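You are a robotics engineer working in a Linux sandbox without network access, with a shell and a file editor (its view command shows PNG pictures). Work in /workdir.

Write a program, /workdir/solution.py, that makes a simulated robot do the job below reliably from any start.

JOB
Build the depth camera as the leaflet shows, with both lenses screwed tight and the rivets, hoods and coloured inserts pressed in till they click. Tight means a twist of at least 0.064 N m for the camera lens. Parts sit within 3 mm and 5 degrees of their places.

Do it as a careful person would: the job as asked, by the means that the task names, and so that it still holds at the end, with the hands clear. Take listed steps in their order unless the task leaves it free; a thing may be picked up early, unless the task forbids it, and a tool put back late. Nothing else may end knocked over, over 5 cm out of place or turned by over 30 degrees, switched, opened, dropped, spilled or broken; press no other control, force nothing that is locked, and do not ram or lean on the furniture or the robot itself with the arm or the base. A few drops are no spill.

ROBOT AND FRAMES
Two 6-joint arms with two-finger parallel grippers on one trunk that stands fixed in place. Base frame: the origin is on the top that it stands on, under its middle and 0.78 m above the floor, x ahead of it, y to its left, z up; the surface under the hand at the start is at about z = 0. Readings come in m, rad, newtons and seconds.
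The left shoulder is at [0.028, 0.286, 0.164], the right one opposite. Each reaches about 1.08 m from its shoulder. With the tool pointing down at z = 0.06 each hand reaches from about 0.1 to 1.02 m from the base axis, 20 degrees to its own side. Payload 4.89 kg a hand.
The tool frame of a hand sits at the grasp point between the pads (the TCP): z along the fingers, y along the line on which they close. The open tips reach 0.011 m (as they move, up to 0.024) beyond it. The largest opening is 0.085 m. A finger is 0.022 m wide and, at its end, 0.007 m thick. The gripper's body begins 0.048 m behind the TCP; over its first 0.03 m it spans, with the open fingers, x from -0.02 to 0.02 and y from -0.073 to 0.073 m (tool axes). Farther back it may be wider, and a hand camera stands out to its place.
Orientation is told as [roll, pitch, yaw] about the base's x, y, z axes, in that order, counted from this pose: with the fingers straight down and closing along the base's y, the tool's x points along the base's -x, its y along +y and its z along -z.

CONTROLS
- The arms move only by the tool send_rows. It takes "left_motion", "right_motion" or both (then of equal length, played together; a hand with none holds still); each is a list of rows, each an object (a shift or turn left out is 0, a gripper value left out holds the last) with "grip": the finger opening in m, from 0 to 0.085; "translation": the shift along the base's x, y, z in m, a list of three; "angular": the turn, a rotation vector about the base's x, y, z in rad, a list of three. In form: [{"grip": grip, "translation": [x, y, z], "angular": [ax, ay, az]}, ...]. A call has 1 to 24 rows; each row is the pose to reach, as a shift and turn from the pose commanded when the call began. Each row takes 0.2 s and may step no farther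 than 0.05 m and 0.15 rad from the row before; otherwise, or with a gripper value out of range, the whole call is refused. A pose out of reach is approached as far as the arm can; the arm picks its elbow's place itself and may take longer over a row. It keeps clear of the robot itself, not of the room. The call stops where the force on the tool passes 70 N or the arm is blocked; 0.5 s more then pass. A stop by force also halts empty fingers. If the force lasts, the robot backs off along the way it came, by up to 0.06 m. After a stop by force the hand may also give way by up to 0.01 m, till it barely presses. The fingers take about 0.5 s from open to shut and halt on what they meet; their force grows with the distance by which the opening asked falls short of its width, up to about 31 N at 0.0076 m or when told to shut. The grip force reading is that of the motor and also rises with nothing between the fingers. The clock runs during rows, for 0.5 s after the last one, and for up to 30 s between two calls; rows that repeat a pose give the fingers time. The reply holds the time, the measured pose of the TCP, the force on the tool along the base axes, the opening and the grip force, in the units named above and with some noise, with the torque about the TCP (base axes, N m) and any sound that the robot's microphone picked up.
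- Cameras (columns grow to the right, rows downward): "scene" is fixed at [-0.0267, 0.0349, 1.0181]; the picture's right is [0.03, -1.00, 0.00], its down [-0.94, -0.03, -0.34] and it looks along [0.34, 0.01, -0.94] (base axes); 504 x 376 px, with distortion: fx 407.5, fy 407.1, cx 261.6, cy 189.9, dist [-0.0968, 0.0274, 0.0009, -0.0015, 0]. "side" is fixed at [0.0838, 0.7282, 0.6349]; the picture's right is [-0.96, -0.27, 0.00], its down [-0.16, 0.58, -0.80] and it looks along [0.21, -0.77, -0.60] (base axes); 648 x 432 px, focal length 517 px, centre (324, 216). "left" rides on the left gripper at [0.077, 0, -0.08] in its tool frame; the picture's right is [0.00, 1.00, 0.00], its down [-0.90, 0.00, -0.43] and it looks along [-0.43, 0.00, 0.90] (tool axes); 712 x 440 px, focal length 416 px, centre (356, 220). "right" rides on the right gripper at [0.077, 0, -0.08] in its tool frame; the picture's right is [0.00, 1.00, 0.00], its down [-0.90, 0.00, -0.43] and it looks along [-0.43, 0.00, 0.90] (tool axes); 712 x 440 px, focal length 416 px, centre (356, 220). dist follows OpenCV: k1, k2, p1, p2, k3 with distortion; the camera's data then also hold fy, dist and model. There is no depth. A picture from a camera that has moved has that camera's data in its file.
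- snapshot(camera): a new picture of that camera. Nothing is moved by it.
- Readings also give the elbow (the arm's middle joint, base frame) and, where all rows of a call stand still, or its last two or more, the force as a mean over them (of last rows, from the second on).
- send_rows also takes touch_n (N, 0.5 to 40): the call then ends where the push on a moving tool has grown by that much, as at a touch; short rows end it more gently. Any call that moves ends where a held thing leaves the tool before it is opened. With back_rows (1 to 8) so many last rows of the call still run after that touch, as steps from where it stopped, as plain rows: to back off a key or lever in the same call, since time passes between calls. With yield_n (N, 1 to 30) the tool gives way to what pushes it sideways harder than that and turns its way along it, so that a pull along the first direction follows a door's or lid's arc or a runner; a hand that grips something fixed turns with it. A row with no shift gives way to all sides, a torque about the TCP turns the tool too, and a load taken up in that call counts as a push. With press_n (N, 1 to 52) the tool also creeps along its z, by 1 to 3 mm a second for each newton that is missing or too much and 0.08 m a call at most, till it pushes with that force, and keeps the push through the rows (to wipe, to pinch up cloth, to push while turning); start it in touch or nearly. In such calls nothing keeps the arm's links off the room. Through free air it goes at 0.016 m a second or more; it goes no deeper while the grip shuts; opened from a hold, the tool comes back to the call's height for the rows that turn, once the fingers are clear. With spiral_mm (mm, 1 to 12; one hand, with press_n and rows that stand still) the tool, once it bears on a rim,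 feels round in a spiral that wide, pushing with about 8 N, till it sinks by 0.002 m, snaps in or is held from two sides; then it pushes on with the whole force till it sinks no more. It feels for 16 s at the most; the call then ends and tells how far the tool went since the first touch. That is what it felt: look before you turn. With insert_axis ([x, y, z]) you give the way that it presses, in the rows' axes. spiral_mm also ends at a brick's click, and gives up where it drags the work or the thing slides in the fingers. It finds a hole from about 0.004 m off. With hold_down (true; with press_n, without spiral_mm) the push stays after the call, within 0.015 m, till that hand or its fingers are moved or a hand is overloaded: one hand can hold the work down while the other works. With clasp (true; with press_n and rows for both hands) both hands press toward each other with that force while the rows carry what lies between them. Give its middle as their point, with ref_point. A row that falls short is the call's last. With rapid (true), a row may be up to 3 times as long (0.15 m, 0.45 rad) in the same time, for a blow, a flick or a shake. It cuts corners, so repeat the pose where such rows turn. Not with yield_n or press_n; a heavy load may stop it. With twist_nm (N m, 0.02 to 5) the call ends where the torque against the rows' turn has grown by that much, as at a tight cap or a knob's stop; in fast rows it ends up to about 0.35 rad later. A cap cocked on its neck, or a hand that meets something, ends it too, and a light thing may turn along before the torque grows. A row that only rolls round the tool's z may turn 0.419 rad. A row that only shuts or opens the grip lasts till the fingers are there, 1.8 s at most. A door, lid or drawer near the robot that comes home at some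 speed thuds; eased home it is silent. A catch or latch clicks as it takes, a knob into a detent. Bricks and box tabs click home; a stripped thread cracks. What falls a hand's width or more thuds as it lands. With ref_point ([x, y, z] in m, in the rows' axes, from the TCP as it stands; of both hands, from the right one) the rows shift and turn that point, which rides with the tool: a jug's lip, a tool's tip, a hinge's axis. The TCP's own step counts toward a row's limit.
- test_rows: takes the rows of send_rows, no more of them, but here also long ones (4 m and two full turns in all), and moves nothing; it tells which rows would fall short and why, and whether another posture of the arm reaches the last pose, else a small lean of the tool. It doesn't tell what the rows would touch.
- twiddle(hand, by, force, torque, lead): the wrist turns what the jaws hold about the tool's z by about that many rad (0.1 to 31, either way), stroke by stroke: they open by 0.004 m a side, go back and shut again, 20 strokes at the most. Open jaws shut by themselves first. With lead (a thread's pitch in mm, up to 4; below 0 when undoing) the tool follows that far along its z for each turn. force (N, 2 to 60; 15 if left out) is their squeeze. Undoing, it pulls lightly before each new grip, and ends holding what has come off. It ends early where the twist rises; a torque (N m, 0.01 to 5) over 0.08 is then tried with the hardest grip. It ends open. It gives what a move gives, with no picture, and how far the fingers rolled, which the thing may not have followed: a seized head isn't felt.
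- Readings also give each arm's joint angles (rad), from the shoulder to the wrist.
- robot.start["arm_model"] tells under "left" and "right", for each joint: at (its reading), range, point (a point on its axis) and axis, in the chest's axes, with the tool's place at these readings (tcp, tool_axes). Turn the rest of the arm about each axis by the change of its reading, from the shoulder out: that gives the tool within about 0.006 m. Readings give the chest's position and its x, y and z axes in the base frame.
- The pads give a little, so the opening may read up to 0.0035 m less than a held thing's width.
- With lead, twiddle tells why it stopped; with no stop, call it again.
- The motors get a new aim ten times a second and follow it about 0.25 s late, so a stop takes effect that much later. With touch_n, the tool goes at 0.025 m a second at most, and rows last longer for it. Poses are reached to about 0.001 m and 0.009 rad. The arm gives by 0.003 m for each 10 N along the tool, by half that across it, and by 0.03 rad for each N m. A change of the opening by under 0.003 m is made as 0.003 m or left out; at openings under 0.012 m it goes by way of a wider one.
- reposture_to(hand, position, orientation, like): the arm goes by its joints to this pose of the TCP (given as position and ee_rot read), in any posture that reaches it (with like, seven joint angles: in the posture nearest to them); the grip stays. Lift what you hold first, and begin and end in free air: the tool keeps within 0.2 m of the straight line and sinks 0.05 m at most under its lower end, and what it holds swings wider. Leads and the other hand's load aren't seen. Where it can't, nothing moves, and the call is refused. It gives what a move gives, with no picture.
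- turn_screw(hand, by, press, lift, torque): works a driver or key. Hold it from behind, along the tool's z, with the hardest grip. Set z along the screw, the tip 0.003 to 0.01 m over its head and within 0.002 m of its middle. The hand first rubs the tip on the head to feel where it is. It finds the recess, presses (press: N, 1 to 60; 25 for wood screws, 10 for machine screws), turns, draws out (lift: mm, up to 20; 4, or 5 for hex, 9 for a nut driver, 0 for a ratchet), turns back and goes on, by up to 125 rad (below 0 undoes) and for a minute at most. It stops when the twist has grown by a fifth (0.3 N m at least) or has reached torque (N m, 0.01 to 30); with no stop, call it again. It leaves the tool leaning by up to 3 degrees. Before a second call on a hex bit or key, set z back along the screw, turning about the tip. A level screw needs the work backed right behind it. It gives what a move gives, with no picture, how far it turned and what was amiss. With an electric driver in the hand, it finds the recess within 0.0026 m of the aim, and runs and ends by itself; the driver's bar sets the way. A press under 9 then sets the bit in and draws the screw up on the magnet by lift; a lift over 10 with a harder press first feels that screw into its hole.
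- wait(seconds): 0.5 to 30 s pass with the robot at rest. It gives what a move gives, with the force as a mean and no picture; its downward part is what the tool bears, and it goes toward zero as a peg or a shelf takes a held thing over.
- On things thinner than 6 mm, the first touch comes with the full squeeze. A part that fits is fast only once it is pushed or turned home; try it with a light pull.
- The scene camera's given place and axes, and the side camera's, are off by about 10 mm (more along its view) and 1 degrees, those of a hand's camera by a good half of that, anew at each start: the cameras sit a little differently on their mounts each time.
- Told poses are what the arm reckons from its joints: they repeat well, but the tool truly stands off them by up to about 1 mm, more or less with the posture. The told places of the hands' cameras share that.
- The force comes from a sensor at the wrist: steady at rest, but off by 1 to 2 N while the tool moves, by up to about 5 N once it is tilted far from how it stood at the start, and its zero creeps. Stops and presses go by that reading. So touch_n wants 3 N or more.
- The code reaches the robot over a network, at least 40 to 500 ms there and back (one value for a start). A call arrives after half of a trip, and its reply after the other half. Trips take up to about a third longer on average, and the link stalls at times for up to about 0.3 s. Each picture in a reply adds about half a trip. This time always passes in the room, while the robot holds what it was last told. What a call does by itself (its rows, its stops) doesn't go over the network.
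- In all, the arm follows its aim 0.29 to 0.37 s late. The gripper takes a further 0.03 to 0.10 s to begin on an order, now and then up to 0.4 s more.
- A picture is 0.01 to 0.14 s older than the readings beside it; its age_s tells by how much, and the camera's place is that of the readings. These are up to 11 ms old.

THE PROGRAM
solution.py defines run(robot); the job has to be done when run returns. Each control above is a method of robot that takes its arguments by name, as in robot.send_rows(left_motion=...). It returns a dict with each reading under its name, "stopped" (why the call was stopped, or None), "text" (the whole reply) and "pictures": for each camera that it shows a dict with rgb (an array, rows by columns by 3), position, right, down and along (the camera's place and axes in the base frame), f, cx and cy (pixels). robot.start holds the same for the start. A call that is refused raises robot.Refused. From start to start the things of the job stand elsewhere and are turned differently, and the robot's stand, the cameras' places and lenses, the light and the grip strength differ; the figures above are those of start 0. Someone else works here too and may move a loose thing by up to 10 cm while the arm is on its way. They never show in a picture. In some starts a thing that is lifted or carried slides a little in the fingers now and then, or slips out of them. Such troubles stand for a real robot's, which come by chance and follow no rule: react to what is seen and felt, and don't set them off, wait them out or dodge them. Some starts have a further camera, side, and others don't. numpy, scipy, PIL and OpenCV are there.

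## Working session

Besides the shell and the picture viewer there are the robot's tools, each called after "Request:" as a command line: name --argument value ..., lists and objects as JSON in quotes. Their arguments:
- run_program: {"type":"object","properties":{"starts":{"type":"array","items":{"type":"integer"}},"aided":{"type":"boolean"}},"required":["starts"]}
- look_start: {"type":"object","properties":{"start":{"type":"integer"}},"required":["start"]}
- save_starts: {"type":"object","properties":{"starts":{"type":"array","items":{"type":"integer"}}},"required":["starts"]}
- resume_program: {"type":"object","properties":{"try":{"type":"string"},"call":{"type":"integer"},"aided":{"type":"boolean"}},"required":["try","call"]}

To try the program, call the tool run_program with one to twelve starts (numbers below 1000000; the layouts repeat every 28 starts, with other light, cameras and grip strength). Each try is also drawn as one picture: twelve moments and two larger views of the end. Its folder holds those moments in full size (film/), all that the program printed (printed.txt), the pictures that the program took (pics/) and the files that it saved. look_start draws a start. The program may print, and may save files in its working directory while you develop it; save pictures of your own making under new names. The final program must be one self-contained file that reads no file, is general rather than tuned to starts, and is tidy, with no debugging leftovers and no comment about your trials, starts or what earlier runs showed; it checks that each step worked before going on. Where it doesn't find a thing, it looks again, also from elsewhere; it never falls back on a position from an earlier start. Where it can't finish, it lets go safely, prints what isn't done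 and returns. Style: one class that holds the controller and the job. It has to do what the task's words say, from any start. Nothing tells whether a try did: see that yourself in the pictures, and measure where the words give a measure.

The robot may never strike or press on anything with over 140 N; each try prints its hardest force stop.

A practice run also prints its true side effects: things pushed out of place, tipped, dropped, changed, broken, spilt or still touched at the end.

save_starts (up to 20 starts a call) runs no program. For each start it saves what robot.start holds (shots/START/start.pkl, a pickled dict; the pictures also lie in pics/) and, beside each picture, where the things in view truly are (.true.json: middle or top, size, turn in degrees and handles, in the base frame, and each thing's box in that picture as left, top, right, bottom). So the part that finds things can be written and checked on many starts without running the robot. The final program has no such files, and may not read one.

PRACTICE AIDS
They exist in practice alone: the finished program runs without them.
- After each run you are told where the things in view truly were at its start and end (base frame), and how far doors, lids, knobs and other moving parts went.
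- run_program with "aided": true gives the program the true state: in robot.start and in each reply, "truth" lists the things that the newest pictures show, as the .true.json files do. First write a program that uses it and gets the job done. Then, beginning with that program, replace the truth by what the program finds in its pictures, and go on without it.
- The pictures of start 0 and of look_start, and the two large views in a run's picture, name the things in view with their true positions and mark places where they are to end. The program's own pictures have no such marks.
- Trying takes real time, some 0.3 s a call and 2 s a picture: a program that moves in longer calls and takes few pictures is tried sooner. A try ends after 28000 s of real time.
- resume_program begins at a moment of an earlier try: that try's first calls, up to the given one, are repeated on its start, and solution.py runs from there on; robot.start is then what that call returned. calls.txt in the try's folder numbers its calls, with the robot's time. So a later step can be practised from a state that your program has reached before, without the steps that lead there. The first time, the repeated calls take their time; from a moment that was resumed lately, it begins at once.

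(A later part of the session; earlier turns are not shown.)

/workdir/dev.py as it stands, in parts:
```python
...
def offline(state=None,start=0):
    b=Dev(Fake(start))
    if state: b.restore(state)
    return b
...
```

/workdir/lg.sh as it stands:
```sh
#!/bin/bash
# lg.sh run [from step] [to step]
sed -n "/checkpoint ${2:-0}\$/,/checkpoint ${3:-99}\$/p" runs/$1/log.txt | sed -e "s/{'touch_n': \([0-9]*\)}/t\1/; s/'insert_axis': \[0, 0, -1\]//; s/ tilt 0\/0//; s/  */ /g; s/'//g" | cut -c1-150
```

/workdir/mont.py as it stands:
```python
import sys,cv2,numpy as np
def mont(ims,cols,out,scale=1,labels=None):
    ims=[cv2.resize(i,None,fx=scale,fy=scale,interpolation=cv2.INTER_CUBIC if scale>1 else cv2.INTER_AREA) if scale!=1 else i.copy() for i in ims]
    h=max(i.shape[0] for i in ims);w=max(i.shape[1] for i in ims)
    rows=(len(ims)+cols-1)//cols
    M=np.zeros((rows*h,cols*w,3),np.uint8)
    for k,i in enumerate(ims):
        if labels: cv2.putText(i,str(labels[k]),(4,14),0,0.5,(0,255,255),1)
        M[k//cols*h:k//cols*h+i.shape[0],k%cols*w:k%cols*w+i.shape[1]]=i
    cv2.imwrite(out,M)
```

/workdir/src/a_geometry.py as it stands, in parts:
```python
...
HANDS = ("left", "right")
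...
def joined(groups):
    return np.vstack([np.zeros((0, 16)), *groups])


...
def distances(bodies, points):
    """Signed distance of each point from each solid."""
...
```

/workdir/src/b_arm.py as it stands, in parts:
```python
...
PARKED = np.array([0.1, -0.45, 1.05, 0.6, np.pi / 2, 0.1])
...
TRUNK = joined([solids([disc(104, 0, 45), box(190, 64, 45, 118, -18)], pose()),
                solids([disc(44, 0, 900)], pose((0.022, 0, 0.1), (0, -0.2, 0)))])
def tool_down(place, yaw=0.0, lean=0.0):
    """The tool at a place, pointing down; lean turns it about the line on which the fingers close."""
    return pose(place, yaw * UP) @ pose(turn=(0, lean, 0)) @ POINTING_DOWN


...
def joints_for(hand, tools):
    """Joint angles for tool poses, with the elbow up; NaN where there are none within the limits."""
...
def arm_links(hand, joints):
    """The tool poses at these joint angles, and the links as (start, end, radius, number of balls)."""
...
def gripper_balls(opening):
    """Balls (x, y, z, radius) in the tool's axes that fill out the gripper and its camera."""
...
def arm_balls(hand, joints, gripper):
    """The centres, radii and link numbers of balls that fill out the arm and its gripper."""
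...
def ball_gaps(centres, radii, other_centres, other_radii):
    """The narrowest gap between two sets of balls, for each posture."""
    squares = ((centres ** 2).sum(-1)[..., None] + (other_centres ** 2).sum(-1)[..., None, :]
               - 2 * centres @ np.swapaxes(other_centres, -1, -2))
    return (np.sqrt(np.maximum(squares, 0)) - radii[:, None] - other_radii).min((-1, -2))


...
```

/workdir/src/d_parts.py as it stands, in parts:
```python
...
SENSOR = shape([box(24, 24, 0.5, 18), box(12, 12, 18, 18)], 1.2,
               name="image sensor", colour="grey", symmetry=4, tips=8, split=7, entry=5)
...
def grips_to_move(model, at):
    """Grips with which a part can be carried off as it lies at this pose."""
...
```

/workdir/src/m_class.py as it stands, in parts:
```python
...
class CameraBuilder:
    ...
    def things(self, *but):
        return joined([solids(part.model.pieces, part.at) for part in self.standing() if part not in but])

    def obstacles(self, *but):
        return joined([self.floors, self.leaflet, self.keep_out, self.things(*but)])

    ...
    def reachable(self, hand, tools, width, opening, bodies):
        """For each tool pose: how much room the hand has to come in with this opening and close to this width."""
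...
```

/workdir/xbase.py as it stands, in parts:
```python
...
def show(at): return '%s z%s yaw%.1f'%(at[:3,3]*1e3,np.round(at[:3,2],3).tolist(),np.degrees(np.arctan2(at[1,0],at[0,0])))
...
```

```bash
cd /workdir && cat xbase.py dev.py truthtab.py; nproc; free -g
```

```text
import pickle,time,os,traceback
np.set_printoptions(precision=1,suppress=True,linewidth=200)
MODELS={m.name:m for m,_,_ in STEPS}
def show(at): return '%s z%s yaw%.1f'%(at[:3,3]*1e3,np.round(at[:3,2],3).tolist(),np.degrees(np.arctan2(at[1,0],at[0,0])))
class Counter:
    def __init__(s,r,n=0): s.r=r;s.n=n;s.start=r.start;s.Refused=r.Refused;s.truth=[]
    def __getattr__(s,k):
        def f(*a,**kw):
            out=getattr(s.r,k)(*a,**kw);s.n+=1
            if k=='snapshot': s.truth=out.get('truth',[])
            return out
        return f
class Pk(pickle.Pickler):
    def persistent_id(s,o): return o.name if isinstance(o,Record) and hasattr(o,'pieces') and hasattr(o,'name') else ('R' if o is Record else None)
class Un(pickle.Unpickler):
    def persistent_load(s,k): return Record if k=='R' else MODELS[k]
LOG=[];DEVTRIES=4
def log(*a):
    with open('log.txt','a') as f: print(*a,file=f)
_fit=fit
def fit(*a,**k):
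    f=_fit(*a,**k);LOG.append(f);del LOG[:-8];return f
class Dev(CameraBuilder):
    def persist(s,action,tries):
        return super().persist(action,min(tries,DEVTRIES))
    shots=[];tag='';t0=0
    def L(s,*a): log('%d %.0f'%(s.robot.n,s.reading['t']),*a)
    def look(s,hand):
        v=super().look(hand);s.shots.append(dict(hand=hand,rgb=v.rgb,camera=v.camera,blockers=v.blockers,tool=s.tool(hand),n=s.robot.n,tag=s.tag,cast=v.cast,truth=s.robot.truth,held={h:(p.model.name,p.in_hand,s.opening(h)) for h,p in s.held.items() if p}));return v
    def save(s): pickle.dump(s.shots,open('views.pkl','wb'))
    def checkpoint(s,tag):
        d={k:v for k,v in vars(s).items() if k not in('robot','reading','shots')}
        with open('state_%s.pkl'%tag,'wb') as f: Pk(f).dump((s.robot.n,d))
        s.L('== checkpoint',tag)
    def restore(s,path):
        s.robot.n,d=Un(open('/workdir/runs/'+path,'rb')).load();vars(s).update(d)
    def err(s,model,at):
        c=apply(at,model.middle);T=[t for t in s.robot.truth if t['name']==model.name]
        if not T: return ''
        t=min(T,key=lambda t:np.linalg.norm(c-t['centre']));return 'err%s tilt %.0f/%d'%((c-t['centre'])*1e3,np.degrees(np.arccos(np.clip(at[2,2],-1,1))),t['tilt'])
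    def command(s,hand,rows,**o):
        try: st=super().command(hand,rows,**o)
        except Setback as e: s.L('     DROP' if 'fingers' in str(e) else e,hand[0],s.tool(hand)[:3,3]*1e3,'rows',len(rows),str(s.reading['stopped'])[:22],'since grip %.1f'%(s.reading['t']-s.t0),s.reading.get('heard'));raise
        h=s.reading.get('heard')
        if st or h or ('press_n' in o and len(rows)>2): s.L('     cmd',hand[0],o,s.tool(hand)[:3,3]*1e3,'F',s.force(hand),'Mz',s.reading[hand+'_moment'][2],re.sub(r'stopped in row|.(left|right) hand.:|the commanded pose.*|the force on the tool changed by as much as was asked','',st or '')[:110],h or '')
        return st
    def prepare(s):
        s.tag='prep';super().prepare();s.L('prepared, lost',[p.model.name for p in s.parts if p.lost])
    def fill(s,seat):
        k=s.seats.index(seat)
        if seat.done: return
        if not os.path.exists('state_%d.pkl'%k): s.checkpoint(k)
        try: super().fill(seat)
        except Setback as e: s.L('!! SETBACK',k,e);raise
    def inspect(s,hand,part,tool):
        s.tag='inspect';a=part.at
        try: super().inspect(hand,part,tool)
        finally: s.L('  inspect',hand[0],part.model.name,'flat' if part.flat else 'TILTED','share %.2f'%LOG[-1].share,'moved',(apply(part.at,part.model.middle)-apply(a,part.model.middle))*1e3,s.err(part.model,part.at))
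    def take(s,g):
        s.tag='take';s.L('  take',g.purpose,g.hand[0],'cost %.1f lean %.2f open %.0f/%.0f'%(g.cost,np.arccos(-g.tool[2,2]),g.width*1e3,g.opening*1e3));super().take(g)
    def close_on(s,hand,part,width):
        try: super().close_on(hand,part,width)
        finally:
            s.t0=s.reading['t']
            if abs(s.opening(hand)-width)>0.0012: s.L('   closed %.1f for %.1f'%(s.opening(hand)*1e3,width*1e3))
    def check_hold(s,hand,views):
        p=s.held[hand];a=p.in_hand;m=p.model.middle;super().check_hold(hand,views)
        s.L('   hold',(apply(p.in_hand,m)-apply(a,m))*1e3,'dip %.1f'%(turn_between(a,p.in_hand)[1]*57.3),'after',s.err(p.model,s.tool(hand)@p.in_hand))
    def sight_assembly(s,host,views):
        a=host.at
        try: super().sight_assembly(host,views)
        finally: s.L('   host',host.model.name[-5:],len(views),'shares',[round(float(f.share),2) for f in LOG[-3 if host.model is BACK else -2:]],'moved',(host.at[:3,3]-a[:3,3])*1e3,s.err(host.model,host.at))
    def put_in(s,hand,seat):
        s.tag='put';p=s.held[hand];rel=s.release
        def r(h,play): s.L('   release at',(inverse(s.place_of(seat))@s.tool(h)@p.in_hand)[:3,3]*1e3,'F',s.force(h));rel(h,play)
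        s.release=r
        try: super().put_in(hand,seat)
        finally: del s.release
    def confirm(s,seat):
        s.tag='confirm';p=seat.part
        try: super().confirm(seat)
        finally:
            if seat.model in LONG_PARTS:
                f=max(LOG[-2:],key=lambda f:f.merit);s.L('   confirm share %.2f/%.2f'%(f.share,min(g.share for g in LOG[-2:])),show(f.at),s.err(seat.model,f.at))
            else:
                f=max(LOG[-3:],key=lambda f:f.merit);s.L('   confirm share %.2f'%f.share,(inverse(s.place_of(seat))@f.at)[:3,3]*1e3,s.err(seat.model,s.place_of(seat)))
    def hand_over(s,g): s.tag='over';s.L('  hand over');super().hand_over(g)
    def set_down(s,h):
        p=s.held[h];super().set_down(h);s.L('  set down',p.model.name,show(p.at))
    def look_for(s,p):
        s.save()
        s.tag='search';s.L('  look for',p.model.name);super().look_for(p);s.L('  found',show(p.at),s.err(p.model,p.at),'lost',[q.model.name for q in s.parts if q.lost])
    def calibrate(s,hand,board):
        r=super().calibrate(hand,board);m=inverse(CAMERA_MOUNT)@s.mount[hand];s.L('  mount',hand[0],m[:3,3]*1e3,turn_between(pose(),m)*57.3,'share %.2f'%LOG[-1].share,s.err(BOARD,r[1]));return r
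    def screw_home(s,seat):
        super().screw_home(seat);s.L('  screwed')
def run(robot):
    b=Dev(Counter(robot))
    try:
        if RESUME:
            b.restore(RESUME);b.withdraw=lambda h:None;b.prepare=lambda:None
        b.build()
    except Exception: print(traceback.format_exc()[-900:])
    finally: b.save();print('calls',b.robot.n,'t',b.reading['t'],'cpu %.0f'%time.process_time())
import sys,pickle,time,glob
for f in sorted(glob.glob('/workdir/src/[a-y]_*.py')): exec(compile(open(f).read(),f,'exec'))
from mont import mont
np.set_printoptions(precision=3,suppress=True,linewidth=200)
def loadviews(run,cal):
    S=pickle.load(open(f'runs/{run}/shots.pkl','rb')); y=np.load(cal);V=[]
    for s in S:
        v=make_view(s,s['hand']);x=y[:6] if s['hand']=='left' else y[6:12]
        v.camera=v.told@pose(x[3:],x[:3]);v.tag=s['tag'];v.read=s['read'];v.truth=s['truth'];V.append(v)
    return V
def overlay(v,model,at,n=400,half=None,others=None,more=()):
    e=outline(model,at,v,others);c=project(v,apply(at,model.middle))
    half=half or model.radius*1.15*416/np.linalg.norm(apply(at,model.middle)-v.camera[:3,3])
    k=n/(2*half);u,w=np.meshgrid(np.arange(n),np.arange(n))
    im=cv2.remap(np.ascontiguousarray(v.rgb[...,::-1]),((u-n/2)/k+c[0]).astype('f4'),((w-n/2)/k+c[1]).astype('f4'),cv2.INTER_CUBIC)
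    im=((im/255.)**0.65*255).astype('u1')
    for ee in [e]+[outline(m,a,v,others) for m,a in more]:
      for p in ee.pixels: cv2.circle(im,tuple((((p-c)*k+n/2)*8).astype(int)),8,(255,0,255),-1,cv2.LINE_AA,3)
    return im
def dims(make,x,at,views,slack=(0.02,)*3+(0.3,)*3,its=6):
    x=np.array(x,float);x0=x.copy();e0=at
    for it in range(its):
        m=make(*x);r=fit(m,at,views,(3,1.5,1) if it==0 else (1.5,1),slack=slack);at=r.at
        J=[];G=[];W=[];blur=1.8 if it<2 else 0.9
        for v in views:
            e=outline(m,at,v)
            if not len(e.points): continue
            o,c=edge_peaks(v,e.pixels,e.normals,5);g,t=match_edges(o,c,np.zeros(len(o)),blur)
            S=edge_slopes(v,apply(at,e.points),e.normals,apply(at,m.middle));cols=[]
            P=np.array(m.pieces)[e.owners]
            for k in range(len(x)):
                y=x.copy();y[k]+=0.01;Q=np.array(make(*y).pieces)[e.owners]
                d=(Q[:,:3]+(e.points-P[:,:3])/(P[:,3:6]+1e-12)*Q[:,3:6]-e.points)/0.01
                cols.append((S[:,:3]*(d@at[:3,:3].T)).sum(1))
            J.append(np.c_[S,np.array(cols).T]);G.append(g);W.append(t*e.lengths)
        J=np.vstack(J);G=np.concatenate(G);W=np.concatenate(W)
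        A=(J.T*W)@J+np.diag(np.r_[1/np.square(slack),np.ones(len(x))*0.5]);s=np.linalg.solve(A,(J.T*W)@G)
        x+=s[6:];pv=apply(at,m.middle);at=pose(pv+s[:3],s[3:6])@shifted(at,-pv)
    print(dict(zip(make.__code__.co_varnames,[float(a) for a in x.round(2)])),'share %.2f'%r.share,'at',at[:3,3]*1e3,'z',at[:3,2])
    return make(*x),at
exec(open('/workdir/xbase.py').read())
np.set_printoptions(precision=2,suppress=True,linewidth=200)
def views_of(run,told=False):
    import glob
    V=[]
    for s in pickle.load(open((glob.glob(f'/workdir/runs/{run}/views.pkl')+glob.glob(f'/workdir/runs/{run}*/views.pkl'))[0],'rb')):
        t=s['tool']@CAMERA_MOUNT;v=make_view(dict(rgb=s['rgb'],f=416.,cx=356.,cy=220.),s['hand'],s['tool'],CAMERA_MOUNT)
        v.camera=t if told else s['camera'];v.blockers=s['blockers'];v.tool=s['tool'];v.n=s['n'];v.extra=s;V.append(v)
    return V
def bgr(v,g=0.75): return ((v.rgb[...,::-1]/255.)**g*255).astype('u1')
class Fake:
    class Refused(Exception): pass
    def __init__(s,start=0):
        s.start=dict(pickle.load(open(f'/workdir/shots/{start}/start.pkl','rb')));s.n=0
def offline(state=None,start=0):
    b=Dev(Fake(start))
    if state: b.restore(state)
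    return b
def put_arm(b,h,q,op=0.085):
    T=arm_links(h,q)[0][0];b.aim[h]=T
    b.reading[h+'_position']=T[:3,3];b.reading[h+'_ee_rot']=Rotation.from_matrix((T@POINTING_DOWN.T)[:3,:3]).as_euler('xyz');b.reading[h+'_joint angles']=np.insert(q,2,0);b.reading[h+'_gripper_width']=op
import json,glob,pickle,numpy as np
def things(s):
    out=[]
    for f in sorted(glob.glob(f'shots/{s}/pics/*.true.json')):
        for t in json.load(open(f))['things']:
            if not any(o['name']==t['name'] and o['centre']==t['centre'] for o in out): out.append(t)
    return out
if __name__=='__main__':
    import collections
    D=collections.defaultdict(list)
    for s in range(28):
        T=things(s)
        b=[t for t in T if t['name']=='circuit board']
        for t in T: D[t['name']].append((s,t))
    for n,l in D.items():
        print(n,l[0][1]['size'],len(l))
        print('   ',' '.join(f"{s}:({t['centre'][0]*1000:.0f},{t['centre'][1]*1000:.0f},{t['centre'][2]*1000:.0f})y{t['yaw']:.0f}t{t['tilt']}" for s,t in l))
2
               total        used        free      shared  buff/cache   available
Mem:               3           0           3           0           0           3
Swap:              0           0           0
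```

```bash
cd /workdir && ./lg.sh 031_start5 2 | head -50; echo; ./lg.sh 031_start1 6 | head -40; ls runs/031_start5 runs/031_start5/film
```

```text
137 334 == checkpoint 2
144 344 inspect l image sensor flat share 0.76 moved [0.8 0.1 0.1] err[ 0.5 -0.2 -0.1]
144 344 take seat l cost -1.1 lean 0.00 open 24/38
155 366 host board 3 shares [0.76, 0.76] moved [ 0.1 0.1 -0.4] err[-0.1 -0. -0.5]
155 366 hold [0. 0. 0.] dip 0.0 after err[ 0.3 -1. 0.1]
161 378 cmd l t4 [202.7 82.2 62.1] F [ 0.2 -0.3 1.5] Mz 0.0 9 ; 
161 378 release at [ 0.1 -0.1 0.4] F [ 0.2 -0.3 1.5]
170 390 host board 3 shares [0.75, 0.74] moved [-0.1 -0. 0.2] err[-0.2 -0. -0.4]
170 390 confirm share 0.67 [-0.4 -0.1 0.6] err[ 0.4 -1. -0.2]
170 390 == checkpoint 3
179 410 inspect r lens hood flat share 0.72 moved [-0.2 -0.3 -0.2] err[-0.1 -0.4 -0. ]
179 410 take move r cost 2.5 lean 0.00 open 36/50
186 431 cmd r t4 [221.5 341.2 38.5] F [0.4 0.4 1.2] Mz 0.02 17 ; 
188 435 set down lens hood [221.6 340.8 6. ] z[0.0, 0.0, 1.0] yaw-75.1
197 454 inspect l lens hood flat share 0.86 moved [ 0.7 1. -0. ] err[ 0.3 -0.2 -0. ]
197 454 take move l cost 0.2 lean 0.30 open 36/50
204 473 cmd l t4 [222.9 340. 41.4] F [1. 0. 1.3] Mz 0.03 16 ; 
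206 476 set down lens hood [221.6 340.8 6. ] z[-0.0, 0.0, 1.0] yaw-90.1
213 485 inspect l lens hood flat share 0.88 moved [ 0.1 0.6 -0. ] err[ 0.7 0.4 -0. ]
213 485 take move l cost 0.2 lean 0.30 open 36/50
220 505 cmd l t4 [223.2 339.7 42. ] F [0.5 0.1 1.4] Mz 0.03 16 ; 
222 508 set down lens hood [221.6 340.8 6. ] z[-0.0, 0.0, 1.0] yaw-105.1
229 517 inspect l lens hood flat share 0.86 moved [0.4 0.7 0.2] err[-0. 0.5 0.2]
229 517 take move l cost 0.2 lean 0.30 open 36/50
236 536 cmd l t4 [223.3 339.9 41.8] F [ 0.4 -0.2 1.4] Mz 0.03 16 ; 
238 540 set down lens hood [221.6 340.8 6. ] z[-0.0, 0.0, 1.0] yaw-119.7
245 549 inspect l lens hood flat share 0.88 moved [ 0.7 0.7 -0.3] err[ 0.3 0.4 -0.3]
245 549 take move l cost 0.2 lean 0.30 open 36/50
252 568 cmd l t4 [223.2 340.1 41.2] F [ 0.7 -0.4 1. ] Mz 0.02 17 ; 
254 572 set down lens hood [221.6 340.8 6. ] z[-0.0, 0.0, 1.0] yaw-135.0
261 581 inspect l lens hood flat share 0.89 moved [ 0.6 0.6 -0.2] err[ 0.2 0.4 -0.2]
261 581 take move l cost 0.2 lean 0.30 open 36/50
265 591 closed 34.1 for 36.0
268 600 cmd l t4 [222.9 340.3 41.8] F [ 0.7 -0.1 1.6] Mz 0.01 16 ; 
270 604 set down lens hood [221.6 340.8 6. ] z[-0.0, 0.0, 1.0] yaw-149.8
277 613 inspect l lens hood flat share 0.88 moved [ 0.2 0.8 -0.2] err[-0.1 0.6 -0.2]
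277 613 take move l cost 0.2 lean 0.30 open 36/50
284 631 cmd l t4 [223.5 339.9 41.9] F [0.6 0. 1. ] Mz 0.03 16 ; 
286 635 set down lens hood [221.6 340.8 6. ] z[-0.0, 0.0, 1.0] yaw-165.0
293 644 inspect l lens hood flat share 0.91 moved [ 0.9 0.3 -0.1] err[ 0.5 0. -0.1]
293 644 take move l cost 0.2 lean 0.30 open 36/50
300 662 cmd l t4 [223. 339.6 41.2] F [ 0.8 -0.3 1.3] Mz 0.03 16 ; 
302 666 set down lens hood [221.6 340.8 6. ] z[-0.0, 0.0, 1.0] yaw-179.8
302 666 !! SETBACK 3 no good grip on the image sensor
311 679 inspect l lens hood flat share 0.85 moved [ 0.3 0. -0.1] err[-0.1 -0.2 -0.1]
311 679 take move l cost 0.2 lean 0.30 open 36/50
318 698 cmd l t4 [223.3 339.7 41.7] F [ 0.9 -0.4 1. ] Mz 0.04 16 ; 
320 702 set down lens hood [221.6 340.8 6. ] z[-0.0, 0.0, 1.0] yaw165.1
327 711 inspect l lens hood flat share 0.88 moved [0.8 0.4 0. ] err[0.4 0.2 0. ]
327 711 take move l cost 0.2 lean 0.30 open 36/50

240 443 == checkpoint 6
247 453 inspect r camera cover flat share 0.81 moved [ 0.3 -0.2 -0.4] err[-0. -0.1 -0.1]
247 453 take seat r cost -0.6 lean 0.00 open 56/70
256 476 DROP r [177.3 57.2 159.3] rows 8 stopped in row 4 (righ since grip 13.4 None
256 476 !! SETBACK 6 the camera cover is not in the fingers
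258 479 look for camera cover
272 518 found [264.4 57.2 5.8] z[0.0, -0.0, 1.0] yaw-87.6 err[-0.6 0.1 -0.2] lost []
280 538 inspect l lens hood flat share 0.84 moved [-0.4 -0.6 0.3] err[-0.5 -0.4 0.4]
280 538 take move l cost -0.8 lean 0.00 open 36/50
287 558 cmd l t4 [362.3 140.9 39.4] F [ 0.2 -1. 1.2] Mz 0.02 16 ; 
289 561 set down lens hood [361. 141.3 6. ] z[0.0, -0.0, 1.0] yaw-29.9
296 570 inspect l lens hood flat share 0.89 moved [ 0.6 -0.6 0. ] err[-0.3 -0.3 0. ]
296 570 take move l cost -0.7 lean 0.00 open 36/50
303 588 cmd l t4 [361.9 141.8 39.4] F [ 0.6 -0.8 0.7] Mz 0.02 16 ; 
305 592 set down lens hood [361. 141.3 6. ] z[0.0, 0.0, 1.0] yaw-29.9
312 600 inspect l lens hood flat share 0.89 moved [0.6 0.4 0.2] err[-0.3 -0.3 0.2]
312 600 take move l cost -0.7 lean 0.00 open 36/50
319 618 cmd l t4 [362.1 140.9 39.5] F [ 0.3 -1. 0.7] Mz 0.01 16 ; 
321 621 set down lens hood [361. 141.3 6. ] z[-0.0, 0.0, 1.0] yaw-29.9
328 630 inspect l lens hood flat share 0.88 moved [ 0.2 -0.5 0.2] err[-0.7 -0.2 0.2]
328 630 take move l cost -0.7 lean 0.00 open 36/50
335 647 cmd l t4 [361.8 140.6 39.6] F [ 0.2 -1. 1.2] Mz 0.02 16 ; 
337 651 set down lens hood [361. 141.3 6. ] z[-0.0, -0.0, 1.0] yaw-30.4
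344 660 inspect l lens hood flat share 0.87 moved [ 0.2 -0.8 0.3] err[-0.8 -0.5 0.3]
344 660 take move l cost -0.7 lean 0.00 open 36/50
351 676 cmd l t4 [362. 140.7 53.6] F [ 0.3 -0.6 1. ] Mz 0.02 6 ; 
353 679 set down lens hood [361. 141.3 6. ] z[-0.0, -0.0, 1.0] yaw-29.8
360 688 inspect l lens hood flat share 0.88 moved [ 0.2 -0.7 0.1] err[-0.7 -0.4 0.1]
360 688 take move l cost -0.7 lean 0.00 open 36/50
364 698 closed 34.3 for 36.0
367 706 cmd l t4 [362.1 141.7 39.6] F [ 0. -0.5 0.3] Mz 0.01 16 ; 
369 709 set down lens hood [361. 141.3 6. ] z[-0.0, -0.0, 1.0] yaw-29.8
376 718 inspect l lens hood flat share 0.86 moved [0.3 0. 0.5] err[-0.6 -0.7 0.5]
376 718 take move l cost -0.7 lean 0.00 open 36/50
380 728 closed 34.3 for 36.0
383 736 cmd l t4 [362.3 141.3 39.6] F [-0.2 -0.4 0.9] Mz 0.02 16 ; 
385 739 set down lens hood [361. 141.3 6. ] z[0.0, -0.0, 1.0] yaw-30.2
392 748 inspect l lens hood flat share 0.88 moved [ 0.6 -0.3 0.2] err[-0.4 -0. 0.2]
392 748 take move l cost -0.7 lean 0.00 open 36/50
396 758 closed 34.3 for 36.0
runs/031_start5:
calls.txt
film
film.png
log.txt
pics
printed.txt
solution.py
state_0.pkl
state_1.pkl
state_2.pkl
state_3.pkl
views.pkl

runs/031_start5/film:
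00_0s.png
01_52s.png
02_88s.png
03_160s.png
04_237s.png
05_331s.png
06_517s.png
07_714s.png
08_932s.png
09_1091s.png
10_1275s.png
11_1433s.png
```

```bash
cd /workdir && cat > t.py <<'E'
exec(open('dev.py').read())
b=offline('031_start5/state_3.pkl',5)
for p in b.parts: print(p.model.name,p.lost,p.flat,bool(p.seat),show(p.at) if p.at is not None else None)
print(show(b.mat)); print(b.floors[:,:6]*1e3); print(b.leaflet[:,:6]*1e3)
part=[p for p in b.parts if p.model is SENSOR and not p.seat][0]
G=grips_to_move(part.model,part.at);print(len(G))
G=[g for g in G if (part.at@g.tool)[2,2]<-0.6];print(len(G))
bodies=b.obstacles(part)
for h in HANDS:
    tools=np.array([part.at@g.tool for g in G])
    J=joints_for(h,tools);print(h,'ik',np.isfinite(J).all(1).sum())
    for name,bb in (('none',joined([])),('floors',b.floors),('leaflet',b.leaflet),('keep',b.keep_out),('things',b.things(part)),('all',bodies)):
        g=b.reachable(h,tools,0.024,0.030,bb);print('  ',name,(g>0.0008).sum(),g.max())
E
python t.py
```

```text
camera back False True True [202.77 134.01   5.64] z[-0.0, -0.002, 1.0] yaw89.6
circuit board False True True [202.77 133.97  26.64] z[-0.0, -0.002, 1.0] yaw89.6
image sensor False True True [202.39  81.97  29.55] z[-0.0, -0.002, 1.0] yaw89.6
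image sensor False False False [158.51 279.47   4.53] z[-0.346, -0.029, 0.938] yaw24.3
dot projector False True False [262.62  71.19   5.78] z[0.0, -0.0, 1.0] yaw0.0
heat sink False True False [322.53 336.85   6.1 ] z[0.0, -0.0, 1.0] yaw6.2
camera cover False True False [ 359.95 -179.14    5.12] z[-0.0, 0.0, 1.0] yaw95.6
push rivet False True False [110.24 -13.06   8.88] z[0.197, -0.98, -0.035] yaw56.9
push rivet False True False [106.3   27.55   8.99] z[0.201, -0.979, -0.035] yaw83.1
projector window False True False [313.9   76.49   5.65] z[-0.0, -0.0, 1.0] yaw0.0
status lens False True False [258.1    3.85  12.55] z[-0.999, -0.014, -0.035] yaw0.5
camera lens False True False [ 170.7  -111.48    6.05] z[0.0, -0.0, 1.0] yaw0.1
camera lens False True False [222.56 -79.19   5.9 ] z[-0.0, -0.0, 1.0] yaw0.0
lens hood False True False [264.76 122.53   5.81] z[-0.0, -0.0, 1.0] yaw0.0
lens hood False True False [211.14 371.85   6.15] z[0.0, -0.0, 1.0] yaw0.0
[291.47  81.34  -0.17] z[-0.0, -0.0, 1.0] yaw-90.0
[[ 291.47   81.34    2.83  330.    130.      3.  ]
 [ 381.53  258.67    9.98    5.     30.      4.  ]
 [ 381.82  144.68   10.02    5.     30.      4.  ]
 [ 206.89 -163.52   13.02   60.     12.      6.5 ]]
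[[507.28 274.67 132.64 212.     5.   156.  ]]
56
56
left ik 0
   none 0 -1.0
   floors 0 -1.0
   leaflet 0 -1.0
   keep 0 -1.0
   things 0 -1.0
   all 0 -1.0
right ik 56
   none 0 -1.0
   floors 0 -1.0
   leaflet 0 -1.0
   keep 0 -1.0
   things 0 -1.0
   all 0 -1.0
```

```bash
cd /workdir && cat >> t.py <<'E'
print('parked',show(arm_links('left',PARKED)[0][0]))
h='right';tools=np.array([part.at@g.tool for g in G]);J=joints_for(h,tools)
c,r,l=arm_balls(h,J,gripper_balls(0.024))
oc,orr,ol=arm_balls('left',PARKED,gripper_balls(0.085))
far,near,moving=l>=6,l<=2,l>1;arm=r>0.02
print('self',(ball_gaps(c[:,far],r[far],c[:,near],r[near])-0.028).round(3))
print('other',(ball_gaps(c[:,arm],r[arm],oc[0],orr)-0.028).round(3))
for k in range(9):
    m=ol==k;print(k,(ball_gaps(c[:,arm],r[arm],oc[0,m],orr[m])-0.028).max().round(3))
cc,rr=c[:,moving],r[moving]
print('trunk',((distances(TRUNK,cc.reshape(-1,3)).min(1).reshape(len(J),-1)-rr).min(1)-0.008).round(3))
print(J[0], G[0].cost)
E
python t.py | tail -22
```

```text
   floors 0 -1.0
   leaflet 0 -1.0
   keep 0 -1.0
   things 0 -1.0
   all 0 -1.0
parked [182.42 273.04 628.22] z[-0.0, -0.0, -1.0] yaw-180.0
self [0.27 0.27 0.27 0.27 0.27 0.27 0.26 0.26 0.26 0.27 0.27 0.27 0.27 0.27 0.27 0.27 0.27 0.27 0.27 0.27 0.27 0.27 0.27 0.27 0.26 0.26 0.26 0.27 0.27 0.27 0.27 0.27 0.27 0.27 0.27 0.27 0.27 0.27 0.27
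 0.27 0.27 0.27 0.27 0.27 0.27 0.27 0.27 0.27 0.27 0.27 0.27 0.27 0.27 0.27 0.27 0.27]
other [-0.08 -0.08 -0.07 -0.07 -0.08 -0.08 -0.05 -0.05 -0.06 -0.06 -0.1  -0.1  -0.1  -0.09 -0.08 -0.08 -0.08 -0.08 -0.07 -0.07 -0.1  -0.1  -0.1  -0.09 -0.06 -0.07 -0.07 -0.07 -0.08 -0.08 -0.07 -0.07 -0.08
 -0.08 -0.05 -0.05 -0.05 -0.06 -0.12 -0.12 -0.12 -0.12 -0.08 -0.08 -0.08 -0.08 -0.07 -0.07 -0.12 -0.12 -0.12 -0.12 -0.07 -0.07 -0.07 -0.07]
0 0.024
1 -0.049
2 -0.041
3 0.239
4 0.306
5 0.451
6 0.445
7 0.385
8 0.294
trunk [0.04 0.04 0.05 0.05 0.04 0.04 0.06 0.06 0.06 0.06 0.01 0.01 0.01 0.01 0.04 0.04 0.04 0.04 0.05 0.05 0.01 0.01 0.01 0.01 0.06 0.06 0.06 0.06 0.04 0.04 0.04 0.04 0.04 0.04 0.04 0.04 0.04 0.04 0.04
 0.04 0.04 0.04 0.04 0.04 0.04 0.04 0.04 0.04 0.04 0.04 0.04 0.04 0.04 0.04 0.04 0.04]
[ 1.37  0.69  1.55  2.34  1.91 -0.62] 0.0
```

View /workdir/runs/031_start5/film/05_331s.png

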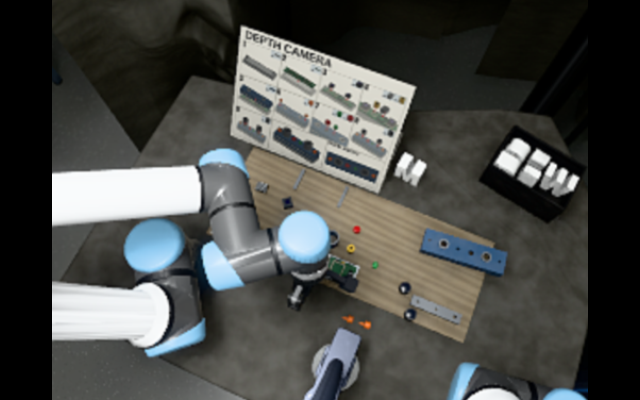

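```bash
cd /workdir && for d in runs/02[0-9]_* runs/03*; do [ -f $d/log.txt ] && echo $d takes $(grep -c " take " $d/log.txt) drops $(grep -c DROP $d/log.txt) slides $(grep " hold " $d/log.txt | awk -F'[][]' '{split($2,a," "); if (a[3]>1.2) n++} END {print n+0}'); done; grep -h DROP runs/*/log.txt | cut -c1-120
```

```text
runs/027_start1 takes 4 drops 0 slides 0
runs/027_start2 takes 1 drops 0 slides 0
runs/028_start1 takes 13 drops 0 slides 0
runs/028_start2 takes 8 drops 0 slides 0
runs/028_start3 takes 9 drops 0 slides 0
runs/028_start4 takes 7 drops 0 slides 0
runs/030_start1 takes 14 drops 5 slides 1
runs/030_start3 takes 9 drops 0 slides 2
runs/031_start1 takes 31 drops 1 slides 0
runs/031_start2 takes 16 drops 0 slides 0
runs/031_start3 takes 16 drops 0 slides 0
runs/031_start5 takes 36 drops 1 slides 0
431 799      DROP l [261.1  68.5 110.6] rows 15 stopped in row 11 (lef since grip 4.8 None
592 1097      DROP r [202.   95.6  93.5] rows 25 None since grip 36.6 None
604 1114      DROP r [201.9  95.9  93.3] rows 25 None since grip 53.0 None
617 1132      DROP r [201.7  95.5  92.9] rows 25 None since grip 71.2 None
633 1154      DROP r [201.6  96.1  93.3] rows 25 None since grip 93.7 None
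256 476      DROP r [177.3  57.2 159.3] rows 8 stopped in row 4 (righ since grip 13.4 None
61 166      DROP l [214.9 196.7  69.5] rows 5 stopped in row 5 (left since grip 1.8 None
```

```bash
cd /workdir && cat > t.py <<'E'
exec(open('dev.py').read())
b=offline('031_start5/state_3.pkl',5)
none=joined([])
xs=np.arange(0.04,0.34,0.02);ys=np.arange(0.0,0.6,0.02)
for P in ([0.1,-0.45,1.05,0.6,np.pi/2,0.1],[0.8,-0.45,1.05,0.6,np.pi/2,0.1],[1.2,-0.3,0.9,0.6,np.pi/2,0.1],[-0.6,-0.45,1.05,0.6,np.pi/2,0.1]):
    PARKED=np.array(P);print(P,show(arm_links('left',PARKED)[0][0]))
    for x in xs[::-1]:
        row=''
        for y in ys:
            T=[tool_down((x,y,0.03),yaw) for yaw in np.arange(8)*np.pi/4]
            n=[(b.reachable(h,T,0.024,0.04,none)>0).sum()>=4 for h in HANDS]
            T=[tool_down((x,y,0.03),yaw,l) for yaw in np.arange(8)*np.pi/4 for l in (-.6,-.3,.3,.6)]
            m=any((b.reachable(h,T,0.024,0.04,none)>0).sum()>=2 for h in HANDS)
            row+='B' if all(n) else 'L' if n[0] else 'R' if n[1] else '+' if m else '.'
        print('%.2f'%x,row)
E
python t.py
```

```text
[0.1, -0.45, 1.05, 0.6, 1.5707963267948966, 0.1] [182.42 273.04 628.22] z[-0.0, -0.0, -1.0] yaw-180.0
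0.34 BBBBBBBBBBBBBBBBBBBBBBBLLLLLLL
0.32 BBBBBBBBBBBBBBBBBBBBRRRLLLLLLL
0.30 BBBBBBBBBBBBBBBBRRRRRRR++++LLL
0.28 BBBBBBBBBBBBBBRRRRRRRRRR+++++L
0.26 BBBBBBBBBBBBBRRRRRRRRRRR++++++
0.24 BBBBBBBBBBBBRRRRRRRRRR++++++++
0.22 BBBBBBBBBBBRRRRRRRRR++++++++++
0.20 BBBBBBBBBBRRR+++++++++++++++++
0.18 BBBBBBBBBB++++++++++....++++++
0.16 BBBBBBBBL+++++++++........++++
0.14 +++BBBBLL+++++++...........+..
0.12 ++++BBBLL+++++++...........+..
0.10 +++++BBLL++++++...............
0.08 ..++++LL+++++++...............
0.06 .....+LL+++++++...............
0.04 ......LL+++++++...............
[0.8, -0.45, 1.05, 0.6, 1.5707963267948966, 0.1] [ 58.96 228.74 628.22] z[-0.0, 0.0, -1.0] yaw139.9
0.34 BBBBBBBBBBBBBBBBBBBBBBBLLLLLLL
0.32 BBBBBBBBBBBBBBBBBBBBRRRLLLLLLL
0.30 BBBBBBBBBBBBBBBBRRRRRRR++++LLL
0.28 BBBBBBBBBBBBBBRRRRRRRRRR+++++L
0.26 BBBBBBBBBBBBBRRRRRRRRRRR++++++
0.24 BBBBBBBBBBBBRRRRRRRRRR++++++++
0.22 BBBBBBBBBBBRRRRRRRRR++++++++++
0.20 BBBBBBBBBBRRRRRRRR++++++++++++
0.18 BBBBBBBBBBRRRRRR++++....++++++
0.16 BBBBBBBBBRRRRRR+++........++++
0.14 +++BBBBBBRRRRR+++..........+..
0.12 ++++BBBBBRRRRR++...........+..
0.10 +++++BBBBRRR++++..............
0.08 ..++++LBRRR++++...............
0.06 ....++LLRRR++++...............
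0.04 ....++LL+R+++++...............
[1.2, -0.3, 0.9, 0.6, 1.5707963267948966, 0.1] [  6.04 189.   651.55] z[-0.0, 0.0, -1.0] yaw117.0
0.34 BBBBBBBBBBBBBBBBBBBBBBBLLLLLLL
0.32 BBBBBBBBBBBBBBBBBBBBRRRLLLLLLL
0.30 BBBBBBBBBBBBBBBBRRRRRRR++++LLL
0.28 BBBBBBBBBBBBBBRRRRRRRRRR+++++L
0.26 BBBBBBBBBBBBBRRRRRRRRRRR++++++
0.24 BBBBBBBBBBBBRRRRRRRRRR++++++++
0.22 BBBBBBBBBBBRRRRRRRRR++++++++++
0.20 BBBBBBBBBBRRRRRRRR++++++++++++
0.18 BBBBBBBBBBRRRRRR++++....++++++
0.16 BBBBBBBBBRRRRRR+++........++++
0.14 +++BBBBBBRRRRRR++..........+..
0.12 ++++BBBBBRRRRR++...........+..
0.10 +++++BBBBRRRRR++..............
0.08 ..++++LBRRRRR++...............
0.06 ....++LLRRRRR++...............
0.04 ....++LL+RRRR++...............
[-0.6, -0.45, 1.05, 0.6, 1.5707963267948966, 0.1] [248.3  386.47 628.22] z[-0.0, -0.0, -1.0] yaw-139.9
0.34 BBBBBBBBBBBBBBBBBBBBBBBLLLLLLL
0.32 BBBBBBBBBBBBBBBBBBBBRRRLLLLLLL
0.30 BBBBBBBBBBBBBLLL+RRRRRR++++LLL
0.28 BBBBBBBBBBBLLL+++++RRRRR+++++L
0.26 BBBBBBBBBBLLL++++++++RRR++++++
0.24 BBBBBBBBBLLL++++++++++++++++++
0.22 BBBBBBBBLLL+++++++++++++++++++
0.20 BBBBBBBBLL++++++++++++++++++++
0.18 BBBBBBBLLL++++++++++....++++++
0.16 BBBBBBBLL++++++++.........++++
0.14 +++BBBBLL+++++++...........+..
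0.12 ++++BBBLL+++++++...........+..
0.10 +++++BBBL++++++...............
0.08 ..++++LL+++++++...............
0.06 .....+LL+++++++...............
0.04 .....+LL+++++++...............
```

```bash
cd /workdir && cat > t.py <<'E'
from truthtab import things
names={'camera back','circuit board','camera cover','image sensor','dot projector','heat sink','push rivet','projector window','status lens','camera lens','lens hood'}
for s in range(28):
    T=things(s)
    m=[t for t in T if 'mat' in t['name']]
    print(s,[(round(t['centre'][0]*1e3),round(t['centre'][1]*1e3),round(t['yaw'])) for t in m],' '.join(f"{t['name'][-6:]}({t['centre'][0]*1000:.0f},{t['centre'][1]*1000:.0f})t{t['tilt']}" for t in T if t['name'] in names and (t['centre'][0]<0.22 and abs(t['centre'][1])>0.2 or t['centre'][0]<0.14)))
print({t['name'] for s in range(28) for t in things(s)})
E
python t.py
```

```text
0 [] s hood(216,-310)t0
1 []  rivet(187,-259)t180 a lens(171,-323)t0  rivet(121,-173)t92 window(179,207)t0
2 [] 
3 [] 
4 [] a lens(216,-217)t0
5 [] sensor(156,279)t21  rivet(113,-24)t92 s hood(211,372)t0  rivet(110,16)t92
6 [] sensor(193,253)t0  rivet(178,-326)t180 window(186,211)t0
7 [] a lens(204,231)t0
8 [] sensor(169,234)t0  rivet(219,-395)t180 a lens(209,-229)t0
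9 [] s hood(173,328)t0 s lens(168,-218)t92
10 [] sensor(204,237)t19
11 [] a back(100,143)t9 sensor(169,327)t0  rivet(192,-255)t92 s hood(203,252)t0 s lens(125,-291)t92
12 [] a lens(207,-382)t0
13 [] t sink(178,366)t22  rivet(126,-89)t92  rivet(188,-324)t92 window(172,224)t0
14 [] 
15 [] jector(215,-219)t0  rivet(187,-360)t180 a lens(204,-283)t0
16 []  rivet(187,-318)t92
17 [] t sink(202,269)t25 s hood(213,-214)t0
18 [] 
19 [] sensor(217,370)t24 a lens(180,-309)t90
20 [] s hood(169,-350)t0
21 [] 
22 [] jector(139,146)t90 s hood(165,368)t0
23 [] s hood(202,249)t0
24 [] jector(202,348)t0
25 [] jector(164,224)t0 s hood(187,318)t0
26 [] 
27 [] s hood(205,-403)t11
{'camera cover', 'push rivet', 'camera leaflet', 'letter a', 'capital letter s', 'letter m', 'circuit board', 'projector window', 'letter r', 'lens hood', 'camera lens', 'status lens', 'letter w', 'heat sink', 'image sensor', 'camera back', 'dot projector'}
```

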